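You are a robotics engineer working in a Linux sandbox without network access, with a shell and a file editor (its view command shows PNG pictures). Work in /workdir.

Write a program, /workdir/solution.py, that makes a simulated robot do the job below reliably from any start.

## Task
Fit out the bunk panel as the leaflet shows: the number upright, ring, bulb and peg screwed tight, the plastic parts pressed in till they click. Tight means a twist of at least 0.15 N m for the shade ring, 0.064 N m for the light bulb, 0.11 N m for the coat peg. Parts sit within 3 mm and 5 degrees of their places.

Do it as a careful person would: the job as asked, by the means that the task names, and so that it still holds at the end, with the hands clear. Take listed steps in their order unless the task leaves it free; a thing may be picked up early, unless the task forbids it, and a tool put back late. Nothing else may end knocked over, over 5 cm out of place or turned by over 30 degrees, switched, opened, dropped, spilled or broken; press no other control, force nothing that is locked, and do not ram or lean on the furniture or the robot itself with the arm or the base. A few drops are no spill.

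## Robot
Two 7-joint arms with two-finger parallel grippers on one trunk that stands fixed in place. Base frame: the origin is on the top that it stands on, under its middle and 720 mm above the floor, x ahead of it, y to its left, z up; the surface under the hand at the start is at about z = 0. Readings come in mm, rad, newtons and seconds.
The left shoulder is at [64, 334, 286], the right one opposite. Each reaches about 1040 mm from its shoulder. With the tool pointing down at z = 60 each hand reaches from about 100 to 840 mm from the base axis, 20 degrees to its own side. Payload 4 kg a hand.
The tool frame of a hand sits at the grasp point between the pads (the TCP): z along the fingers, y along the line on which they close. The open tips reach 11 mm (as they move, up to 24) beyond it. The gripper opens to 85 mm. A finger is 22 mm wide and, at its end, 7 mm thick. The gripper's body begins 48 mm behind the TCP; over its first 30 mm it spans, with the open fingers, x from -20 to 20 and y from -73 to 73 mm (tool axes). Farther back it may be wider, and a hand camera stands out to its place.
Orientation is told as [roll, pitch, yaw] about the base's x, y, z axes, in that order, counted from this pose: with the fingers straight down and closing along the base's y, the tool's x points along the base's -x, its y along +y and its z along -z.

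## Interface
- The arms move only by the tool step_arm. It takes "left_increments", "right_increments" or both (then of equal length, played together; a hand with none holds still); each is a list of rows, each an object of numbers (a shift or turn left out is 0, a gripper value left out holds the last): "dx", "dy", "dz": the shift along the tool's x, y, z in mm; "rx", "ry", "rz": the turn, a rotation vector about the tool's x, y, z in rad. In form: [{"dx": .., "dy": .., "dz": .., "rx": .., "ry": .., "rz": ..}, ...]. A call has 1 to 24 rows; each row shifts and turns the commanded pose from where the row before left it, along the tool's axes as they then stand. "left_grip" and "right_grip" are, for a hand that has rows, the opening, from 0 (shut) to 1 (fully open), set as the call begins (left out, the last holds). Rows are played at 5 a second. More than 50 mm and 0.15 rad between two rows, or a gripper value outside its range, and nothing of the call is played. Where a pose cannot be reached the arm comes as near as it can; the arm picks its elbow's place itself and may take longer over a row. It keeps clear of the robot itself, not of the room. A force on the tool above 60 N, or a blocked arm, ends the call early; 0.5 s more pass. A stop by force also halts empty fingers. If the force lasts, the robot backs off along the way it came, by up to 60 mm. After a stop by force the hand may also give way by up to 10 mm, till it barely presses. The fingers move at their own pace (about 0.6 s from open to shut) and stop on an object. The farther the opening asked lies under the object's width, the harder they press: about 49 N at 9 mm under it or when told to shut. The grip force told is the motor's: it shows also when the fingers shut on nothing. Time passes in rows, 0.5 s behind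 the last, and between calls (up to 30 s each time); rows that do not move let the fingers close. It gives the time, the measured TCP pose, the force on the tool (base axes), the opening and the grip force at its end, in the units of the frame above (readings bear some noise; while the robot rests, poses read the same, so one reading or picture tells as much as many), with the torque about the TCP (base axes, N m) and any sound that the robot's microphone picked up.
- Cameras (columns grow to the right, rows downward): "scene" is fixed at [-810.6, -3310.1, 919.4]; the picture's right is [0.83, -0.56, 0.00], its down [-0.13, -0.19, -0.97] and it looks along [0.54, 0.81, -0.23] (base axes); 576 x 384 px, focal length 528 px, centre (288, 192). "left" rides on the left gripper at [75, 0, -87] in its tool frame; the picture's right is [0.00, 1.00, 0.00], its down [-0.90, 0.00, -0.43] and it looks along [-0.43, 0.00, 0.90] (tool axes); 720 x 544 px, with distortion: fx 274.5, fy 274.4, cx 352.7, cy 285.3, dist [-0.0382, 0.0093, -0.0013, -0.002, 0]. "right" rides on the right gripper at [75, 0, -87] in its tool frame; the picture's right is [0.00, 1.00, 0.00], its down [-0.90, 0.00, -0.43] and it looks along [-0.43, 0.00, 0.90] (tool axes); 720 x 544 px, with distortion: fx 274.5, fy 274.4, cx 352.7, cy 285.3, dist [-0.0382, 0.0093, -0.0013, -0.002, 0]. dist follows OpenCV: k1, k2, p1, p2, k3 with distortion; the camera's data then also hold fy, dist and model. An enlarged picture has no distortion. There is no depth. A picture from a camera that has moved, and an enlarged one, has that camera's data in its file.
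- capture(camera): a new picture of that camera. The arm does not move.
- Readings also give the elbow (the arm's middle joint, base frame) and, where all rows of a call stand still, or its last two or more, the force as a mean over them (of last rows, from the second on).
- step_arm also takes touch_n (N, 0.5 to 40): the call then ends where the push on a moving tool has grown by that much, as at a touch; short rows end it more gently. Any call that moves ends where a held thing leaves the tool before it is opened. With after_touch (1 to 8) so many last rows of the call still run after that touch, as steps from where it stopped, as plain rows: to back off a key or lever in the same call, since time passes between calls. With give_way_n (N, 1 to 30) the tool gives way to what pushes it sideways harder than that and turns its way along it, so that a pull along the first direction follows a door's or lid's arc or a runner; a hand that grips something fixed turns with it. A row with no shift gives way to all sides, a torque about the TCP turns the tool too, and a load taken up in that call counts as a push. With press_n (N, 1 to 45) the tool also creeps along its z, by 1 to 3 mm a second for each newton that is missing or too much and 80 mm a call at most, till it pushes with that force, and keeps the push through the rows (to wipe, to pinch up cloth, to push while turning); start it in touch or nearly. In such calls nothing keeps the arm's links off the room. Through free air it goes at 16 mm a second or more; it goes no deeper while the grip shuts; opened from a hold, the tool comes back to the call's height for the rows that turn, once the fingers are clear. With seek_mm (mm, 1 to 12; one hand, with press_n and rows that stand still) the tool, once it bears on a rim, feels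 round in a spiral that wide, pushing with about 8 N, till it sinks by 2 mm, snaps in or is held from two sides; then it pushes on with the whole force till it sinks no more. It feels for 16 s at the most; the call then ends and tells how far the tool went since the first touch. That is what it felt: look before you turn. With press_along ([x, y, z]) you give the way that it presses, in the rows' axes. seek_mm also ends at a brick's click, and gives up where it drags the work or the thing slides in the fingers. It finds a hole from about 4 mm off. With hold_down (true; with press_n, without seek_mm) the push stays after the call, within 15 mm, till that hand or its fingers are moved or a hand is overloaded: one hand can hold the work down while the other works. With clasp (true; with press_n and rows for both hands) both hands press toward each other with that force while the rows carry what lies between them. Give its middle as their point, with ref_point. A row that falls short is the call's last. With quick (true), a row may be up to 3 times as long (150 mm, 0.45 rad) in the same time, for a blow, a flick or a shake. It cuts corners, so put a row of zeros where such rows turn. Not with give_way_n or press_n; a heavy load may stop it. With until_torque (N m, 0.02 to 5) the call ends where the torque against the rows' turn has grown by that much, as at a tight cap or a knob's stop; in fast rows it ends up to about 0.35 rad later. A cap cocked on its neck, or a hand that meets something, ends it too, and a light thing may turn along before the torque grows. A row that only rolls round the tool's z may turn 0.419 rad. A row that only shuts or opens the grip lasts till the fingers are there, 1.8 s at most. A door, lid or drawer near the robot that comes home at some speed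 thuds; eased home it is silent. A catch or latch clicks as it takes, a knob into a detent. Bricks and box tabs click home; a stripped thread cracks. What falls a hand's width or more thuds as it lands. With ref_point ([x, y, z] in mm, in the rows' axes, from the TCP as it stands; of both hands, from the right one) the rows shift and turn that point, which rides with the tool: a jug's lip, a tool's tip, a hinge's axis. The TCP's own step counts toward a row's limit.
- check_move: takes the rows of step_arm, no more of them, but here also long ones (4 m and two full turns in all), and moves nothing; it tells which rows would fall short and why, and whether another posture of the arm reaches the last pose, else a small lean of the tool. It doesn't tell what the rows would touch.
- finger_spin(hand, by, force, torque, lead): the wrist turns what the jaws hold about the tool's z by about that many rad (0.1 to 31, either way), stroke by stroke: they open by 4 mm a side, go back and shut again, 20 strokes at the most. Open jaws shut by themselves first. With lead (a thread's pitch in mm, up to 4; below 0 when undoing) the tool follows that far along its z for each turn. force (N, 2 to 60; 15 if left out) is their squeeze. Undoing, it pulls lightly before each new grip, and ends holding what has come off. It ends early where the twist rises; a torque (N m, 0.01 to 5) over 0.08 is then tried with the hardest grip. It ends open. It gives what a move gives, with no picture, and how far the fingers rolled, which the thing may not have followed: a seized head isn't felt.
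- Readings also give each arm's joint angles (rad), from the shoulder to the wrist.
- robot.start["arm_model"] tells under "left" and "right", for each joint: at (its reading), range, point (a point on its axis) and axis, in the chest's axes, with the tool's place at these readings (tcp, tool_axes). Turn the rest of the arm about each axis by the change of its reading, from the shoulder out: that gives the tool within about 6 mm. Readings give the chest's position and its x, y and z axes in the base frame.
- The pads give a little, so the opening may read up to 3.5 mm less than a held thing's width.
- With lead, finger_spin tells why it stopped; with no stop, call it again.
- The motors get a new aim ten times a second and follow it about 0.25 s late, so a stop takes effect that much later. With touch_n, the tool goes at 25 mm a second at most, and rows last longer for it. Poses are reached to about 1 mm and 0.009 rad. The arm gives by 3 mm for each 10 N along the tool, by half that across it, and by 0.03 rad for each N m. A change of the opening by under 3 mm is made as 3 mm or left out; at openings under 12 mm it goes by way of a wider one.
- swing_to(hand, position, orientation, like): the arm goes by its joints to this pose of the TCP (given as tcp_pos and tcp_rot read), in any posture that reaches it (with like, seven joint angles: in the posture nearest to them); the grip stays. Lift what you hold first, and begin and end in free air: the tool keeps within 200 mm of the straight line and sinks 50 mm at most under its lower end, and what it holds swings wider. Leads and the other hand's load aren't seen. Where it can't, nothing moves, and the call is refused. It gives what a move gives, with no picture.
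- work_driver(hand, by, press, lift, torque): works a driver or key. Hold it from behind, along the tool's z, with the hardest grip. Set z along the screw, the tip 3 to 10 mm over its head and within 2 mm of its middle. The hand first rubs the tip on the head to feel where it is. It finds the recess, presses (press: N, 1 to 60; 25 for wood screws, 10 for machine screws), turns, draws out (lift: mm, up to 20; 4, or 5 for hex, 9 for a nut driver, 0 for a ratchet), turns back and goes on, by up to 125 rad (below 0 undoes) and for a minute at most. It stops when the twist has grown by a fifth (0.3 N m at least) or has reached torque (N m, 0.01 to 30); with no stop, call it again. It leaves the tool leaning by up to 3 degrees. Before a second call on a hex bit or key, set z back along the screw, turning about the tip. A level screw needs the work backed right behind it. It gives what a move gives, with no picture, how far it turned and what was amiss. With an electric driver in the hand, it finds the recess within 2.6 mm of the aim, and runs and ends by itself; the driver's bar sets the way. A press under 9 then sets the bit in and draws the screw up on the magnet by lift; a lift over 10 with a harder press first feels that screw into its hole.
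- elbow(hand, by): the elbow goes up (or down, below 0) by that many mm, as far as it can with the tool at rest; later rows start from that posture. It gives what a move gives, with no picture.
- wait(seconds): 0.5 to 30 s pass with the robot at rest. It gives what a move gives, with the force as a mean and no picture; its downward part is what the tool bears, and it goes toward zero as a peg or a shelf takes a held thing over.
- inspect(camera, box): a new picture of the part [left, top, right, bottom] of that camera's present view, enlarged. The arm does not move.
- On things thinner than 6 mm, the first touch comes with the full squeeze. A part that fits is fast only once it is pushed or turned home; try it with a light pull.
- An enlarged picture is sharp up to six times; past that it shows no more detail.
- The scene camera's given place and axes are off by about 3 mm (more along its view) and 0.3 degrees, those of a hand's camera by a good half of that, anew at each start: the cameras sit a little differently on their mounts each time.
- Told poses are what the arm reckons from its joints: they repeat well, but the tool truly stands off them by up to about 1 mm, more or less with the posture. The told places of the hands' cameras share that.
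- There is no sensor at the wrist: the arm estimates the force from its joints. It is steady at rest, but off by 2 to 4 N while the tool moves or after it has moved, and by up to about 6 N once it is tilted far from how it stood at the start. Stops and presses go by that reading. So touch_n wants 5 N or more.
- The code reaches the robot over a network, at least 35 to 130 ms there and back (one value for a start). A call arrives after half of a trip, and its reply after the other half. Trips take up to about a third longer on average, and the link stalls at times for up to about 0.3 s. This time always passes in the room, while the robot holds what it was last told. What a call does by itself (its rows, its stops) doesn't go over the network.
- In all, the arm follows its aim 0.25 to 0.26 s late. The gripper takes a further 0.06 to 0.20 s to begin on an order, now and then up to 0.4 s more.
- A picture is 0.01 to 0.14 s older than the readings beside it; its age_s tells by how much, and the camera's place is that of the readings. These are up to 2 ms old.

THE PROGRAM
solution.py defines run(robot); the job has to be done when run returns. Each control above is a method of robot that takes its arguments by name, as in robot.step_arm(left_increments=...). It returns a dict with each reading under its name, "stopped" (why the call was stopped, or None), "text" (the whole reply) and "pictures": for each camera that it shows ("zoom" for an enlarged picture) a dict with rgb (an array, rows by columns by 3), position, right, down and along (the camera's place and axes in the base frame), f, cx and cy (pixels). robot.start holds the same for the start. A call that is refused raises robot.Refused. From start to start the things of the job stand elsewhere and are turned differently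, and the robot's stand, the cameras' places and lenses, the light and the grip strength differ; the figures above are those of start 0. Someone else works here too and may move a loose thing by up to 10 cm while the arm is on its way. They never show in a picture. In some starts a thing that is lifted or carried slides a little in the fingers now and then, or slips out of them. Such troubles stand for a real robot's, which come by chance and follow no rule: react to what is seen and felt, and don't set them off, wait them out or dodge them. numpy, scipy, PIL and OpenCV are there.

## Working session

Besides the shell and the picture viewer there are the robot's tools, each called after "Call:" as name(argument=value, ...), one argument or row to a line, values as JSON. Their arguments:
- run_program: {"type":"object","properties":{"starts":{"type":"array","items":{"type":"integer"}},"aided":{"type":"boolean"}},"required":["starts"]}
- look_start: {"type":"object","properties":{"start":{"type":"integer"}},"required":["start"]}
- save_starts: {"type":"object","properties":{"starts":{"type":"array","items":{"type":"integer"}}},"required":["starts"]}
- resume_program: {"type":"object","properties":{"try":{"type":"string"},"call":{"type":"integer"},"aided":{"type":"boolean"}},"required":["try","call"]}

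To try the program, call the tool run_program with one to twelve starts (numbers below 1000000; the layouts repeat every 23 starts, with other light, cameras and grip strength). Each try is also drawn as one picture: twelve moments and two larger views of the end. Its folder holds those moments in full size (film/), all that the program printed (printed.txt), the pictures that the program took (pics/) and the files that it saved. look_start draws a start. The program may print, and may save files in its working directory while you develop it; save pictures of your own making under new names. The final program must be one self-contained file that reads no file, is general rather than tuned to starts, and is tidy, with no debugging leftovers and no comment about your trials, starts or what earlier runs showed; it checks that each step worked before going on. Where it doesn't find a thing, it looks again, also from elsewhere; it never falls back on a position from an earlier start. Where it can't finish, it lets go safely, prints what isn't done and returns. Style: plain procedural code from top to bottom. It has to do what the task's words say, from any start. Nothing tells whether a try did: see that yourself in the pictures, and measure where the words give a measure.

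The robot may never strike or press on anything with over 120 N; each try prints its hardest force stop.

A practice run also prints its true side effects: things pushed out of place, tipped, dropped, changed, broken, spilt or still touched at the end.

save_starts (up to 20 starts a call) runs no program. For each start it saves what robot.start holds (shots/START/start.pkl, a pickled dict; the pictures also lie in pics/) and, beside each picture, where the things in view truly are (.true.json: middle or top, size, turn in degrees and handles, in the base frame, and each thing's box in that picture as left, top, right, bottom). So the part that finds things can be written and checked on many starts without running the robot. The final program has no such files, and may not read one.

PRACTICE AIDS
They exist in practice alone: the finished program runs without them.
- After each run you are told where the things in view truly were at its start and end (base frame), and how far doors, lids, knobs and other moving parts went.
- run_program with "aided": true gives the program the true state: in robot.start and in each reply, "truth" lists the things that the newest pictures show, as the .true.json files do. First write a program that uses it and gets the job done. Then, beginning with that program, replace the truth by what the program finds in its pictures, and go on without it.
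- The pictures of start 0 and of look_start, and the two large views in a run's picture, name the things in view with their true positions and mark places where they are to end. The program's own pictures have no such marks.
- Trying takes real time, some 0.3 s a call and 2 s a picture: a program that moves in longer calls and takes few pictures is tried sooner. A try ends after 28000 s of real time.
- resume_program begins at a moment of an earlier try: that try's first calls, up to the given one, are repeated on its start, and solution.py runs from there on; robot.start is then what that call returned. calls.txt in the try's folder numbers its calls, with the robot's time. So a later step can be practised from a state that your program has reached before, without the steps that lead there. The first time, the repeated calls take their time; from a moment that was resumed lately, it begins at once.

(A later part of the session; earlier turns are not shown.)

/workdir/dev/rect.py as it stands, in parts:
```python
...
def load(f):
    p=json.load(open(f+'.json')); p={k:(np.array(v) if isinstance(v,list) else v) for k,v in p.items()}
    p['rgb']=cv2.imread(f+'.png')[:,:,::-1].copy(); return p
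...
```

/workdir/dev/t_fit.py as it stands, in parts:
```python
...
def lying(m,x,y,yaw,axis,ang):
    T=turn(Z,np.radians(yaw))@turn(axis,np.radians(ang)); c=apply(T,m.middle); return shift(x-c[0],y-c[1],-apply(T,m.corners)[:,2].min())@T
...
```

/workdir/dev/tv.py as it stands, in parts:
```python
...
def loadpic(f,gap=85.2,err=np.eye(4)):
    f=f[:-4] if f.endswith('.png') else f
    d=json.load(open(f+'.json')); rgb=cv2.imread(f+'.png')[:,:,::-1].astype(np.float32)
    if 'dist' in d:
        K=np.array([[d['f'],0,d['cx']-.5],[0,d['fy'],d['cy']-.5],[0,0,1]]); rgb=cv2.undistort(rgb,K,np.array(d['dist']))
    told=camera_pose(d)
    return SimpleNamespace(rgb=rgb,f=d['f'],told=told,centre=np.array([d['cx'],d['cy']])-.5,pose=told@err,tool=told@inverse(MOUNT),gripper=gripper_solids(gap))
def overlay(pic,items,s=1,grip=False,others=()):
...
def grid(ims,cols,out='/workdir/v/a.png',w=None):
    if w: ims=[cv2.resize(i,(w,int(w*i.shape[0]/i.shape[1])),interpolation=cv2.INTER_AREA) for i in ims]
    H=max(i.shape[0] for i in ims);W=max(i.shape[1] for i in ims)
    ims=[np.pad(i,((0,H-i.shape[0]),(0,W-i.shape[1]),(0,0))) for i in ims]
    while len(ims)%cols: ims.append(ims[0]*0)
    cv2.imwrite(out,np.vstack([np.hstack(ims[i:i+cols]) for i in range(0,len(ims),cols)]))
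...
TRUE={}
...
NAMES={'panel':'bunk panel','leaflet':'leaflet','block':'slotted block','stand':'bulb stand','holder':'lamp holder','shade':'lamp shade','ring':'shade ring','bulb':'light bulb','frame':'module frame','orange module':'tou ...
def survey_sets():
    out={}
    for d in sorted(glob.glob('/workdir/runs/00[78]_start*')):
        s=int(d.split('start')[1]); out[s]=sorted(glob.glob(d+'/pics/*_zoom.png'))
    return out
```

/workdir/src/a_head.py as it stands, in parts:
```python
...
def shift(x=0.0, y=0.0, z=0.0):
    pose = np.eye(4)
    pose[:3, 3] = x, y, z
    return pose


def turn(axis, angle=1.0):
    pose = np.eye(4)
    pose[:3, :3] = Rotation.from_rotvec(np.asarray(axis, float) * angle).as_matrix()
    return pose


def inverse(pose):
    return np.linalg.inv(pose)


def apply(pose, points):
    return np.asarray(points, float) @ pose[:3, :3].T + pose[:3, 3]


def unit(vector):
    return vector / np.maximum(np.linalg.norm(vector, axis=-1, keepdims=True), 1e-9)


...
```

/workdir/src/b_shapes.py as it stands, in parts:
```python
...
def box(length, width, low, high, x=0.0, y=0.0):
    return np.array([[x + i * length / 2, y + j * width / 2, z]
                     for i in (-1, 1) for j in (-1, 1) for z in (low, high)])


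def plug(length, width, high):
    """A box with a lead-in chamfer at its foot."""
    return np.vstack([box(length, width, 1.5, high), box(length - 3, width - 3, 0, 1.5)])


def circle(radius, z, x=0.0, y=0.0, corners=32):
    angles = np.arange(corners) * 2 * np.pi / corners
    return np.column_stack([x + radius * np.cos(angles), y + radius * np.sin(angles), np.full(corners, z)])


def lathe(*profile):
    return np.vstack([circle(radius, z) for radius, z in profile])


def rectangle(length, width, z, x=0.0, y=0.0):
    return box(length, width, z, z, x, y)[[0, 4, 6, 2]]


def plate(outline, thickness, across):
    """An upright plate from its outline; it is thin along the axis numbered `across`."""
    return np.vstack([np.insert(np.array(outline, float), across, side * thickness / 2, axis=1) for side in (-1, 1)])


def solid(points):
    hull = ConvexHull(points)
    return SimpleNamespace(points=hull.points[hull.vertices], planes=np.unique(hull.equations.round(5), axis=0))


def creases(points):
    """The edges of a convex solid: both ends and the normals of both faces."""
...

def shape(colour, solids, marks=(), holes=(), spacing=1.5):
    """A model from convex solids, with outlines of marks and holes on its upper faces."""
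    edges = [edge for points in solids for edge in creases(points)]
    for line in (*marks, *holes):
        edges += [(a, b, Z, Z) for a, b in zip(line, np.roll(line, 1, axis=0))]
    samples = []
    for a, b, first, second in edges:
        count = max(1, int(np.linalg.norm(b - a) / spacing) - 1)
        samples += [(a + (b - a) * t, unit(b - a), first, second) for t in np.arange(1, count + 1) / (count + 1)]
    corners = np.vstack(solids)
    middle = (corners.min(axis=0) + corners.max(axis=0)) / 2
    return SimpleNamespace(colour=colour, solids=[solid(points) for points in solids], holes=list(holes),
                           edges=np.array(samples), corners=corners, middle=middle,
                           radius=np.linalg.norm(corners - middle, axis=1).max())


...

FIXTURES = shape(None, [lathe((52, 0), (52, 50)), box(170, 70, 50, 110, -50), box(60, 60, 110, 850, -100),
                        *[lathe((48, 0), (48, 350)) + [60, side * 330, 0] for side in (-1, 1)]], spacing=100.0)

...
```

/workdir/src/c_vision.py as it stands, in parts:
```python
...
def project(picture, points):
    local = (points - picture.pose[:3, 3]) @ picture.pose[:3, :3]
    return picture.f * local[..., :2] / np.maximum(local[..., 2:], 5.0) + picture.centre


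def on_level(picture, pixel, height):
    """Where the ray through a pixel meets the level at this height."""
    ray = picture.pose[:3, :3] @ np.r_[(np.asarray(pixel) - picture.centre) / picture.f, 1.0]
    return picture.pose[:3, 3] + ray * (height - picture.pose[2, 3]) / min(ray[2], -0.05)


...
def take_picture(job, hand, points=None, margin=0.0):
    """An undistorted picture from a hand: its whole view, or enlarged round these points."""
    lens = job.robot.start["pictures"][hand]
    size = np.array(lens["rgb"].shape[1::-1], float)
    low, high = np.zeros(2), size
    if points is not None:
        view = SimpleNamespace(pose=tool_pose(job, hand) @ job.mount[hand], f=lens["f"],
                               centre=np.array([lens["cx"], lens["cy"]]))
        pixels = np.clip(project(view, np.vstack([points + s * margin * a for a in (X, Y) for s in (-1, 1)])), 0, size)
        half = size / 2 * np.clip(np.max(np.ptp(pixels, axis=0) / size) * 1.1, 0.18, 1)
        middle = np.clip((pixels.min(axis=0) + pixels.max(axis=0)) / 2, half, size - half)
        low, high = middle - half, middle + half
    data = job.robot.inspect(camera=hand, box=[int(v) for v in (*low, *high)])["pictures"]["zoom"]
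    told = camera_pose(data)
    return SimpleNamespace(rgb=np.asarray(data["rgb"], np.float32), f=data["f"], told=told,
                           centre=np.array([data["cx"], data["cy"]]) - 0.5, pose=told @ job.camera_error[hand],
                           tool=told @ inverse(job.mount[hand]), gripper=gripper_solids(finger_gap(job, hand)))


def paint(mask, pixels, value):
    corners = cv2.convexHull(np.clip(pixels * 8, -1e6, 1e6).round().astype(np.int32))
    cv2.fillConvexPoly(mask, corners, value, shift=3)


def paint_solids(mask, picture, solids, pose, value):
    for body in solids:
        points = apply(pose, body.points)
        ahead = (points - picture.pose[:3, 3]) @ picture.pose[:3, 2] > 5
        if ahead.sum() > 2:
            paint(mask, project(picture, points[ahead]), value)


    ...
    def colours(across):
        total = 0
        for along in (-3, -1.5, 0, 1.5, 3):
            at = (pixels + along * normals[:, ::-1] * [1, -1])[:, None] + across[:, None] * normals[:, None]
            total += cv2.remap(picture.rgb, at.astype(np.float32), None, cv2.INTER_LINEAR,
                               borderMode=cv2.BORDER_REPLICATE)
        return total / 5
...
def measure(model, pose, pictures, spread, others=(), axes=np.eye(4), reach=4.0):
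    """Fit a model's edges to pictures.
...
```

View /workdir/v/a.png

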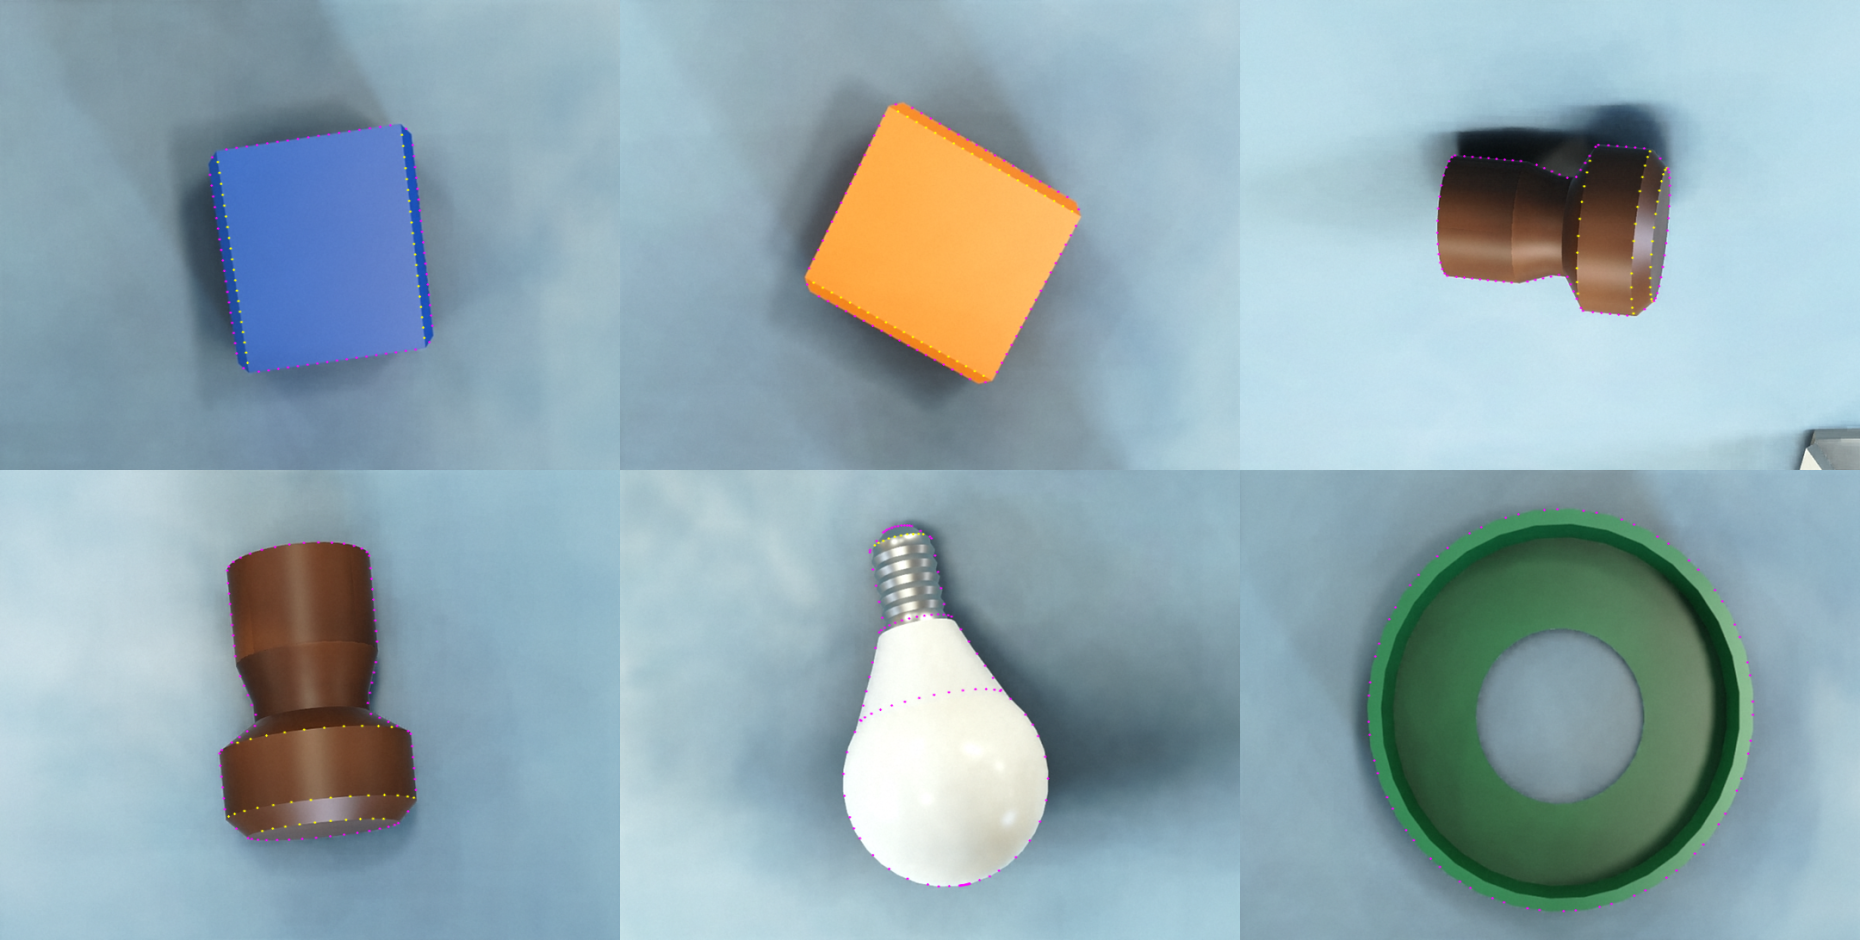

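```bash
cd /workdir; python3 - <<'E'
s=open('src/b_shapes.py').read()
i=s.index('def shape('); j=s.index('FIXTURES =')
s=s[:i]+'''def lying(corners, axis, angle, lift=0.0):
    """A body turned over by this angle, with its middle over the origin and its lowest point at `lift`."""
    pose = turn(axis, angle)
    x, y, _ = apply(pose, (corners.min(axis=0) + corners.max(axis=0)) / 2)
    return shift(-x, -y, lift - apply(pose, corners)[:, 2].min()) @ pose


def stable_rests(solids, symmetry):
    """The ways in which a body can lie on a level top."""
    corners = np.vstack(solids)
    weight_at = np.average([points.mean(axis=0) for points in solids], axis=0,
                           weights=[ConvexHull(points).volume for points in solids])
    angles, rests = np.radians(np.arange(360)), []
    for axis in (Y,) if symmetry >= 4 else (Y, X):
        ups = Rotation.from_rotvec(-angles[:, None] * axis).apply(Z)
        height = ((weight_at - corners) @ ups.T).max(axis=0)
        lowest = np.all([height <= np.roll(height, i) for i in range(-10, 11)], axis=0)
        for i in np.flatnonzero(lowest):
            if (symmetry == 1 or i <= 180) and (axis is Y or i % 180):
                rests.append(lying(corners, axis, angles[i]))
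    return rests


def shape(colour, symmetry, solids, marks=(), holes=(), spacing=1.5):
    """A model from convex solids, with outlines of marks and holes on its upper faces.

    `symmetry` tells how many times in a full turn about its z it looks the same.
    """
    edges = [edge for points in solids for edge in creases(points)]
    for line in (*marks, *holes):
        edges += [(a, b, Z, Z) for a, b in zip(line, np.roll(line, 1, axis=0))]
    samples = []
    for a, b, first, second in edges:
        count = max(1, int(np.linalg.norm(b - a) / spacing) - 1)
        samples += [(a + (b - a) * t, unit(b - a), first, second) for t in np.arange(1, count + 1) / (count + 1)]
    corners = np.vstack(solids)
    middle = (corners.min(axis=0) + corners.max(axis=0)) / 2
    return SimpleNamespace(colour=colour, symmetry=symmetry, solids=[solid(points) for points in solids],
                           holes=list(holes), edges=np.array(samples), corners=corners, middle=middle,
                           radius=np.linalg.norm(corners - middle, axis=1).max(),
                           rests=stable_rests(solids, symmetry))


ROUND = 24
PANEL_TOP = 26.0
LAMP_AT, TILE_AT, FRAME_AT, STUD_AT = (-98.0, 46.0), (-28.0, 50.0), (72.0, 48.0), (0.0, -78.0)
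SLOT_X, SLOT_Y, BAY_PITCH = 85.0, -54.0, 29.0
MODULES = ("orange module", "blue module", "black module")
BRACKETS = ("left bracket", "right bracket")

MODULE_BODY = np.vstack([box(24, 32, 1.5, 28.5), box(21, 29, 0, 30)])
GLOBE = [(22.5 * np.cos(a), 53.5 + 22.5 * np.sin(a)) for a in np.radians(np.arange(-60, 89, 13))]
SEVEN = np.array([[-9.4, 12.4, 23], [9.5, 12.4, 23], [9.5, 8.1, 23], [0.5, -12.6, 23], [-5.6, -12.6, 23],
                  [3.2, 7.4, 23], [-9.4, 7.4, 23]])
BRACKET = shape("brown", 1, [
    plug(9, 40, 15),
    plate([(-30, 15), (13, 15), (13, 71), (3, 71), (-30, 27)], 9, 0),
    plate([(13, 15), (23, 15), (23, 43), (13, 43)], 9, 0),
    plate([(23, 15), (34, 15), (34, 71), (23, 71)], 9, 0)])

SHAPES = {
    "leaflet": shape("paper", 2, [plate([(-96, 0), (96, 0), (0, 265)], 420, 0)], spacing=8.0),
    "panel": shape("pine", 1, [box(300, 200, 0, PANEL_TOP)], spacing=3.0, holes=[
        rectangle(29.7, 29.7, PANEL_TOP, *LAMP_AT), rectangle(29.7, 29.7, PANEL_TOP, *TILE_AT),
        rectangle(93.4, 43.7, PANEL_TOP, *FRAME_AT), rectangle(10.5, 41.2, PANEL_TOP, -SLOT_X, SLOT_Y),
        rectangle(10.5, 41.2, PANEL_TOP, SLOT_X, SLOT_Y)]),
    "block": shape("tan", 2, [box(244, 144, 0, 18)], spacing=4.0),
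    "ledge": shape("teal", 2, [
        plate([(-115, 28), (115, 28), (115, 58), (105, 68), (-105, 68), (-115, 58)], 9, 1),
        box(160, 9, 0, 28), box(25, 9, 0, 28, -102.5), box(25, 9, 0, 28, 102.5)], spacing=3.0),
    **{name: BRACKET for name in BRACKETS},
    "cover": shape("white", 2, [box(114, 58, 0, 12)], holes=[rectangle(83.5, 33.5, 12)], spacing=2.0),
    "frame": shape("grey", 2, [plug(93, 43, 14), box(108, 54, 14, 17)], spacing=2.0,
                   holes=[rectangle(24.7, 32.7, 17, i * BAY_PITCH) for i in (-1, 0, 1)]),
    "shade": shape("green", ROUND, [lathe((27.3, 0), (29.3, 13))]),
    "tile": shape("red", 4, [plug(29, 29, 12), box(36, 36, 12, 23)]),
    "holder": shape("black", 4, [plug(29, 29, 14), lathe((24, 14), (24, 21), (23, 22)),
                                 lathe((13, 22), (13, 46.8), (11.8, 48))], marks=[circle(9, 48)]),
    **{name: shape(name.split()[0], 2, [MODULE_BODY]) for name in MODULES},
    "stand": shape("pine", 4, [box(48, 48, 0, 22)], holes=[rectangle(15.4, 15.4, 22)]),
    "bulb": shape("white", ROUND, [lathe((3.5, 0), (6.6, 3), (6.6, 20.5)), lathe((8.3, 20.5), (17.7, 42)),
                                   lathe(*GLOBE)], spacing=3.0),
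    "ring": shape("white", ROUND, [lathe((18.2, 0), (18.2, 22))], holes=[circle(13.3, 22)]),
    "peg": shape("brown", ROUND, [lathe((11, 0), (11, 14), (8.3, 23)),
                                  lathe((8.3, 23), (15, 27), (15, 37), (12, 40))]),
}
SHAPES["bulb"].rests += [shift(z=4), lying(SHAPES["bulb"].corners, Y, np.radians(98))]
for fixed in ("leaflet", "panel", "block", "stand"):
    SHAPES[fixed].rests = [np.eye(4)]

'''+s[j:].replace('shape(None, [','shape(None, 1, [').replace("*[lathe((48, 0), (48, 350)) + [60, side * 330, 0] for side in (-1, 1)]], spacing=100.0)","   *[lathe((48, 0), (48, 350)) + [60, side * 330, 0] for side in (-1, 1)]], spacing=100.0)")
open('src/b_shapes.py','w').write(s)
E
cat > src/c_wfind.py <<'E'


# ---------------------------------------------------------------- finding by colour

TABLE = solid(box(720, 1540, -1, 0, 310))
TABLE_COLOUR = np.array([160, 195, 220], np.float32) / 255
HUE_SATURATION_VALUE = {
    "red": ((-20, 12), (0.15, 1), (0.2, 2)), "orange": ((16, 50), (0.5, 1), (0.4, 2)),
    "brown": ((5, 30), (0.25, 1), (0.08, 0.62)), "tan": ((15, 36), (0.3, 0.8), (0.3, 1.1)),
    "pine": ((31, 100), (0.1, 0.58), (0.3, 2)), "green": ((120, 165), (0.25, 1), (0.08, 0.8)),
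    "teal": ((162, 194), (0.3, 1), (0.12, 1.1)), "blue": ((212, 232), (0.45, 1), (0.2, 2)),
    "black": ((-30, 330), (0, 0.5), (0, 0.42)), "grey": ((-30, 330), (0, 0.19), (0.15, 0.92))}


def colour_masks(picture):
    """A mask for each colour, judged against the table nearby so that light and colour cast drop out."""
    rgb = cv2.GaussianBlur(picture.rgb, (0, 0), 0.8) + 1
    red, green, blue = rgb.transpose(2, 0, 1)
    tint = 1 - red / blue
    bluish = (tint > 0.07) & (tint < 0.45) & (green > red) & (green < 1.06 * blue) & (blue > 70)
    if bluish.mean() < 0.01:
        table = TABLE_COLOUR * 255
    else:
        usual = np.median(rgb[bluish], axis=0)
        alike = (bluish & (np.abs(tint / (1 - usual[0] / usual[2]) - 1) < 0.45)).astype(np.float32)[..., None]
        sums = cv2.blur(cv2.blur(np.dstack([rgb * alike, alike]), (61, 61)), (61, 61))
        table = (sums[..., :3] + 0.05 * usual) / (sums[..., 3:] + 0.05)
    hue, saturation, value = cv2.cvtColor(rgb / table * TABLE_COLOUR, cv2.COLOR_RGB2HSV).transpose(2, 0, 1)
    tones = (hue + 30) % 360 - 30, saturation, value
    masks = {colour: np.all([(tone >= low) & (tone <= high) for tone, (low, high) in zip(tones, limits)], axis=0)
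             for colour, limits in HUE_SATURATION_VALUE.items()}
    paleness = 1 - tint / (1 - table[..., 0] / table[..., 2])
    masks["white"] = (paleness > 0.45) & (saturation < 0.2) & (value > 0.8)
    masks["paper"] = (paleness > 0.6) & (saturation < 0.2) & (value > 0.65)
    return masks


def free_view(picture, others):
    """The part of a picture that neither the robot nor these things hide."""
    mask = np.ones(picture.rgb.shape[:2], np.uint8)
    paint_solids(mask, picture, picture.gripper, picture.tool, 0)
    mask = cv2.erode(mask, np.ones((7, 7)))
    for model, pose in [(FIXTURES, np.eye(4)), *others]:
        paint_solids(mask, picture, model.solids, pose, 0)
    return cv2.erode(mask, np.ones((3, 3))) > 0


def coloured_view(picture, model, free):
    """The model's colour in a picture, at a size that just shows the model's shape."""
    if picture.colours is None:
        picture.colours = colour_masks(picture)
    size = min(1.0, 30 * picture.pose[2, 3] / (picture.f * model.radius))
    coloured, free = (cv2.resize(mask.astype(np.float32), None, fx=size, fy=size, interpolation=cv2.INTER_AREA)
                      for mask in (picture.colours[model.colour] & free, free))
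    return SimpleNamespace(pose=picture.pose, f=picture.f * size, centre=(picture.centre + 0.5) * size - 0.5,
                           coloured=coloured, free=free)


def colour_contrast(model, pose, views):
    """How much more of the model's colour there is within its outline than just round it."""
    total, seen = 0.0, 0.0
    for view in views:
        corners = apply(pose, model.corners)
        if ((corners - view.pose[:3, 3]) @ view.pose[:3, 2]).min() < -0.5 * model.radius:
            continue
        pixels = project(view, corners)
        low = np.maximum(pixels.min(axis=0) - 5, 0).astype(int)
        high = np.minimum(pixels.max(axis=0) + 6, view.free.shape[::-1]).astype(int)
        if np.any(high - low < 8):
            continue
        window = SimpleNamespace(pose=view.pose, f=view.f, centre=view.centre - low)
        inside = np.zeros((high - low)[::-1], np.uint8)
        paint_solids(inside, window, model.solids, pose, 1)
        around = cv2.dilate(inside, np.ones((7, 7))) - inside
        whole = inside.sum()
        for hole in model.holes if pose[2, 2] > 0.9 else ():
            paint(inside, project(window, apply(pose, hole)), 0)
        coloured, free = (image[low[1]:high[1], low[0]:high[0]] for image in (view.coloured, view.free))
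        shown = np.vdot(free, inside)
        weight = shown / (inside.sum() + 1) * np.sqrt(whole)
        total += weight * (np.vdot(coloured, inside) / (shown + 1) - np.vdot(coloured, around) / (np.vdot(free, around) + 1))
        seen += weight
    return total / (seen + 5)


def coloured_spots(model, views, height):
    """Places on the table where a view shows a patch of the model's colour, the likeliest first."""
    spots = []
    for view in views:
        patches = cv2.morphologyEx((view.coloured > 0.5).astype(np.uint8), cv2.MORPH_CLOSE, np.ones((3, 3)))
        _, _, stats, middles = cv2.connectedComponentsWithStats(patches)
        for area, middle in zip(stats[1:, cv2.CC_STAT_AREA], middles[1:]):
            spot = on_level(view, middle, height)
            share = area * (np.linalg.norm(spot - view.pose[:3, 3]) / view.f / model.radius) ** 2
            if area > 15 and 0.08 < share < 9 and np.all(TABLE.planes @ [*spot[:2], -0.5, 1] < 0):
                spots.append((abs(np.log(share / 1.5)), spot[:2]))
    chosen = []
    for _, spot in sorted(spots, key=lambda entry: entry[0]):
        if all(np.linalg.norm(spot - other) > 0.4 * model.radius for other in chosen):
            chosen.append(spot)
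    return chosen[:12]


def climb(model, pose, views):
    """Slide and turn a model on its level till its outline suits the colours best."""
    best = colour_contrast(model, pose, views)
    for step in model.radius * np.array([0.25, 0.1, 0.04]):
        for _ in range(8):
            middle = shift(*apply(pose, model.middle))
            moves = [shift(*(sign * step * axis)) for axis in (X, Y) for sign in (-1, 1)]
            moves += [middle @ turn(Z, sign * step / model.radius) @ inverse(middle) for sign in (-1, 1)]
            scores = [colour_contrast(model, change @ pose, views) for change in moves]
            if max(scores) <= best:
                break
            best, pose = max(scores), moves[np.argmax(scores)] @ pose
    return pose, best


def resting_poses(model, x, y, level):
    for rest in model.rests:
        span = 2 * np.pi / (model.symmetry if abs(rest[2, 2]) > 0.99 else 1)
        for yaw in np.arange(0, span - 0.01, np.pi / 8):
            yield shift(x, y, level) @ turn(Z, yaw) @ rest


def search(model, pictures, others, spots=None, level=0.0):
    """Search pictures for a model that rests at this level. Gives its pose, or None, and a score."""
    tall = [(other, pose) for other, pose in others if apply(pose, other.corners)[:, 2].max() > level + 1]
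    views = [coloured_view(picture, model, free_view(picture, tall)) for picture in pictures]
    if spots is None:
        spots = coloured_spots(model, views, level + min(model.middle[2], 20))
    guesses = [pose for spot in spots for pose in resting_poses(model, *spot, level)]
    guesses.sort(key=lambda pose: -colour_contrast(model, pose, views))
    best, best_score = None, 0.0
    for guess in guesses[:10]:
        pose, contrast = climb(model, guess, views)
        slack = 0.04 * model.radius + 2
        spread = np.array([slack, slack, 0.7, 0.003, 0.003, slack / model.radius])
        pose, agreement = measure(model, pose, pictures, spread, tall, reach=slack)
        if contrast * agreement > best_score:
            best, best_score = pose, contrast * agreement
    return best, best_score
E
sed -i 's/tool=told @ inverse(job.mount\[hand\]), gripper=gripper_solids(finger_gap(job, hand)))/tool=told @ inverse(job.mount[hand]), gripper=gripper_solids(finger_gap(job, hand)),\n                           colours=None)/' src/c_vision.py
sed -i 's/gripper=gripper_solids(gap))/gripper=gripper_solids(gap),colours=None)/' dev/tv.py
cat > dev/t_find.py <<'E'
exec(open('/workdir/dev/tv.py').read())
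if len(sys.argv)==1:
    for k,m in SHAPES.items(): print(k,[(round(np.degrees(np.arccos(np.clip(r[2,2],-1,1)))),round(r[2,0],1)) for r in m.rests])
NAMES['left bracket']=NAMES['right bracket']=None
sets=survey_sets()
for s in map(int,sys.argv[1:]):
    pics=[loadpic(f) for f in sets[s]]; T=TRUE[s%23]; found={}; out=[]
    t0=time.time()
    for k,m in SHAPES.items():
        if 'bracket' in k or k=='ledge': continue
        t1=time.time()
        pose,sc=search(m,pics,[(SHAPES[n],p) for n,p in found.items()])
        if pose is None: out.append(k+' NONE'); continue
        found[k]=pose; t=T.get(NAMES[k]); c=apply(pose,m.middle)
        e=np.linalg.norm(c[:2]-t['centre'][:2]) if t else -1
        tilt=np.degrees(np.arccos(np.clip(pose[2,2],-1,1)))
        ye=''
        if t and t['tilt']<5 and m.symmetry<ROUND:
            u=360/m.symmetry; ye=' y%.0f'%((np.degrees(np.arctan2(pose[1,0],pose[0,0]))-t['yaw']+u/2)%u-u/2)
        out.append('%s %.2f e%.0f%s%s%s'%(k.split()[0],sc,e,ye,' T%.0f'%tilt if tilt>5 and(not t or abs(tilt-t['tilt'])>5) else '',' (%.0fs)'%(time.time()-t1) if time.time()-t1>4 else ''))
    print(s,'%.0fs'%(time.time()-t0),'|'.join(out),flush=True)
    pickle.dump(found,open(f'/tmp/found{s}.pkl','wb'))
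E
python3 dev/t_find.py; (python3 dev/t_find.py 25 & python3 dev/t_find.py 41; wait)
```

```text
leaflet [(0, np.float64(0.0))]
panel [(0, np.float64(0.0))]
block [(0, np.float64(0.0))]
ledge [(0, np.float64(0.0)), (90, np.float64(-1.0)), (180, np.float64(-0.0)), (90, np.float64(0.0))]
left bracket [(0, np.float64(0.0)), (90, np.float64(-1.0)), (180, np.float64(-0.0)), (90, np.float64(1.0)), (54, np.float64(0.0)), (127, np.float64(0.0)), (90, np.float64(0.0)), (44, np.float64(0.0))]
right bracket [(0, np.float64(0.0)), (90, np.float64(-1.0)), (180, np.float64(-0.0)), (90, np.float64(1.0)), (54, np.float64(0.0)), (127, np.float64(0.0)), (90, np.float64(0.0)), (44, np.float64(0.0))]
cover [(0, np.float64(0.0)), (90, np.float64(-1.0)), (180, np.float64(-0.0)), (90, np.float64(0.0))]
frame [(0, np.float64(0.0)), (180, np.float64(-0.0))]
shade [(0, np.float64(0.0)), (180, np.float64(-0.0))]
tile [(0, np.float64(0.0)), (72, np.float64(-1.0)), (180, np.float64(-0.0))]
holder [(0, np.float64(0.0)), (53, np.float64(-0.8)), (113, np.float64(-0.9)), (180, np.float64(-0.0))]
orange module [(0, np.float64(0.0)), (90, np.float64(-1.0)), (180, np.float64(-0.0)), (90, np.float64(0.0))]
blue module [(0, np.float64(0.0)), (90, np.float64(-1.0)), (180, np.float64(-0.0)), (90, np.float64(0.0))]
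black module [(0, np.float64(0.0)), (90, np.float64(-1.0)), (180, np.float64(-0.0)), (90, np.float64(0.0))]
stand [(0, np.float64(0.0))]
bulb [(72, np.float64(-1.0)), (180, np.float64(-0.0)), (0, np.float64(0.0)), (98, np.float64(-1.0))]
ring [(0, np.float64(0.0)), (90, np.float64(-1.0)), (180, np.float64(-0.0))]
peg [(0, np.float64(0.0)), (82, np.float64(-1.0)), (180, np.float64(-0.0))]
25 30s leaflet 0.30 e4 y-0|panel 0.55 e2 y1 (4s)|block 0.59 e3 y0|cover 0.63 e1 y-1|frame 0.54 e1 y0|shade 0.36 e2 T180|tile 0.46 e-1|holder 0.53 e1 y41|orange 0.34 e1|blue 0.47 e1|black 0.70 e2|stand 0.48 e1 y0|bulb 0.54 e1|ring 0.50 e3|peg 0.45 e-1 T82
41 31s leaflet 0.19 e-1|panel 0.61 e3 y0 (4s)|block 0.52 e-1|cover 0.62 e3 y0|frame 0.59 e3 y0|shade 0.46 e4 T180|tile 0.50 e3 y0|holder 0.53 e3 y-6|orange 0.57 e3|blue 0.62 e3|black 0.48 e4|stand 0.59 e3 y-0|bulb 0.62 e3|ring 0.50 e4|peg 0.49 e4
```

```bash
cd /workdir; python3 - <<'E'
s=open('src/c_wfind.py').read()
i=s.index('    guesses = [pose for spot')
s=s[:i]+'''    guesses = [pose for spot in spots for pose in resting_poses(model, *spot, level)]
    guesses = sorted(((colour_contrast(model, pose, views), pose) for pose in guesses), key=lambda g: -g[0])
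    best, best_score = None, 0.0
    for first_contrast, guess in guesses[:10]:
        if first_contrast < 0.6 * best_score:
            break
        pose, contrast = climb(model, guess, views)
        slack = 0.04 * model.radius + 2
        spread = np.array([slack, slack, 0.7, 0.003, 0.003, slack / model.radius])
        pose, agreement = measure(model, pose, pictures, spread, tall, reach=slack)
        score = contrast * agreement * (0.8 if pose[2, 2] < -0.9 else 1.0)
        if score > best_score:
            best, best_score = pose, score
    return best, best_score
'''
open('src/c_wfind.py','w').write(s)
E
export OMP_NUM_THREADS=1 OPENBLAS_NUM_THREADS=1; (python3 dev/t_find.py 23 24 27 29 30 33 25 & python3 dev/t_find.py 35 36 38 42 44 45 41; wait)
```

```text
23 13s leaflet 0.28 e-1|panel 0.55 e2 y0|block 0.51 e-1|cover 0.59 e2 y0|frame 0.64 e1 y0|shade 0.45 e2|tile 0.54 e1 y-0|holder 0.53 e1 y4|orange 0.56 e1|blue 0.68 e2|black 0.58 e2|stand 0.50 e1 y-0|bulb 0.40 e5|ring 0.28 e1|peg 0.34 e2
35 15s leaflet 0.41 e656 y89|panel 0.59 e3 y0|block 0.46 e-1|cover 0.58 e4 y-0|frame 0.70 e2 y-0|shade 0.45 e2|tile 0.46 e2 y0|holder 0.51 e1 y38|orange 0.36 e1|blue 0.66 e2|black 0.38 e4|stand 0.52 e-1|bulb 0.32 e24|ring 0.19 e615 T90|peg 0.45 e3
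36 12s leaflet 0.35 e2 y0|panel 0.63 e0 y0|block 0.48 e-1|cover 0.78 e2 y-0|frame 0.65 e2 y-0|shade 0.38 e0|tile 0.56 e2 y1|holder 0.50 e2 y18|orange 0.27 e3|blue 0.67 e-1 T90|black 0.60 e2|stand 0.21 e1 y-1|bulb 0.09 e44 T72|ring 0.29 e1|peg 0.40 e2
24 17s leaflet 0.06 e-1|panel 0.63 e3 y-0|block 0.47 e1 y-0|cover 0.59 e1 y0|frame 0.65 e2 y-1|shade 0.39 e3|tile 0.52 e3 y1|holder 0.41 e2 y-5|orange 0.39 e2|blue 0.65 e2|black 0.58 e1|stand 0.31 e-1|bulb 0.59 e2|ring 0.20 e695 T90|peg 0.46 e2
38 14s leaflet 0.37 e737 y-85|panel 0.61 e0 y1|block 0.54 e2 y0|cover 0.70 e2 y-0|frame 0.64 e0 y0|shade 0.43 e1|tile 0.47 e1 y-1|holder 0.53 e1 y7|orange 0.48 e-1 T90|blue 0.49 e-1|black 0.58 e-1 T90|stand 0.58 e1 y0|bulb 0.56 e1|ring 0.22 e-1 T90|peg 0.42 e2
27 14s leaflet 0.38 e3 y0|panel 0.52 e1 y-1|block 0.50 e-1|cover 0.61 e1 y0|frame 0.57 e1 y0|shade 0.49 e2|tile 0.53 e0 y-0|holder 0.53 e2 y-7|orange 0.29 e1|blue 0.64 e1|black 0.56 e1|stand 0.60 e-1|bulb 0.52 e1|ring 0.42 e3|peg 0.39 e3
42 14s leaflet 0.24 e699 y87|panel 0.62 e1 y-0|block 0.52 e-1|cover 0.57 e2 y0|frame 0.61 e2 y-0|shade 0.39 e2|tile 0.52 e2 y0|holder 0.48 e3 y12|orange 0.50 e3|blue 0.66 e1|black 0.58 e2|stand 0.63 e2 y-0|bulb 0.56 e2|ring 0.25 e2|peg 0.38 e-1 T82
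29 14s leaflet 0.35 e786 y-89|panel 0.60 e1 y0|block 0.56 e-1|cover 0.66 e2 y0|frame 0.73 e2 y0|shade 0.34 e2|tile 0.52 e2 y1|holder 0.52 e2 y2|orange 0.25 e1|blue 0.47 e1 y-1|black 0.19 e806|stand 0.45 e1 y-0|bulb 0.44 e2|ring 0.45 e-1|peg 0.02 e414
44 12s leaflet 0.38 e2 y-0|panel 0.62 e2 y0|block 0.60 e-1|cover 0.62 e1 y0|frame 0.61 e2 y0|shade 0.39 e0|tile 0.49 e0 y0|holder 0.52 e1 y-31|orange 0.52 e2|blue 0.67 e2|black 0.61 e2|stand 0.53 e1 y1|bulb 0.53 e1|ring 0.57 e-1|peg 0.56 e1
30 14s leaflet 0.19 e-1|panel 0.54 e1 y0|block 0.54 e2 y0|cover 0.52 e3 y0|frame 0.54 e5 y0|shade 0.43 e5|tile 0.43 e2 y-0|holder 0.51 e3 y-23|orange 0.31 e3|blue 0.65 e-1 T90|black 0.51 e3|stand 0.51 e2 y-0|bulb 0.39 e2|ring 0.36 e3|peg 0.40 e1
33 12s leaflet 0.35 e5 y-0|panel 0.60 e5 y0|block 0.49 e-1|cover 0.59 e4 y0|frame 0.66 e4 y-0|shade 0.37 e4 T180|tile 0.46 e4 y-1|holder 0.49 e4 y-24|orange 0.38 e5|blue 0.46 e4|black 0.48 e4|stand 0.40 e-1|bulb 0.55 e3|ring 0.17 e4 T90|peg 0.37 e4
45 16s leaflet 0.23 e663 y87|panel 0.45 e4 y0|block 0.45 e3 y-0|cover 0.58 e487 y-10 T180|frame 0.45 e-1|shade 0.28 e2|tile 0.49 e2 y2|holder 0.43 e2 y32|orange 0.14 e2|blue 0.52 e2|black 0.39 e1|stand 0.23 e3 y0|bulb 0.25 e172 T98|ring 0.22 e4|peg 0.41 e-1 T82
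25 15s leaflet 0.30 e4 y-0|panel 0.55 e2 y1|block 0.59 e3 y0|cover 0.63 e1 y-1|frame 0.54 e1 y0|shade 0.34 e3|tile 0.46 e-1|holder 0.53 e1 y41|orange 0.34 e1|blue 0.47 e1|black 0.70 e2|stand 0.48 e1 y0|bulb 0.54 e1|ring 0.50 e3|peg 0.45 e-1 T82
41 15s leaflet 0.19 e-1|panel 0.61 e3 y0|block 0.52 e-1|cover 0.62 e3 y0|frame 0.59 e3 y0|shade 0.45 e5|tile 0.50 e3 y0|holder 0.53 e3 y-6|orange 0.57 e3|blue 0.62 e3|black 0.48 e4|stand 0.59 e3 y-0|bulb 0.62 e3|ring 0.50 e4|peg 0.49 e4
```

```bash
cd /workdir; cat > dev/t_mask.py <<'E'
exec(open('/workdir/dev/tv.py').read())
sets=survey_sets(); ims=[]
PAL=dict(grey=(128,128,128),paper=(200,255,200),white=(255,255,255),black=(60,0,60),pine=(0,255,255),tan=(80,140,200),brown=(0,60,120),orange=(0,140,255),red=(0,0,255),green=(0,160,0),teal=(200,200,0),blue=(255,0,0))
for a in sys.argv[1:]:
    s,i=map(int,a.split(':')); p=loadpic(sets[s][i]); found=pickle.load(open(f'/tmp/found{s}.pkl','rb'))
    ims.append(overlay(p,[(SHAPES[k],T) for k,T in found.items()]))
    m=colour_masks(p); im=np.zeros_like(ims[-1])
    for k,c in PAL.items(): im[m[k]]=c
    im[~free_view(p,[])]//=3
    ims.append(im)
grid(ims,4,w=480)
E
python3 dev/t_mask.py 35:0 35:3 35:2 35:1 36:3 36:4 24:2 24:1 45:3 45:4 29:0 29:3
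```

```text
(no output)
```

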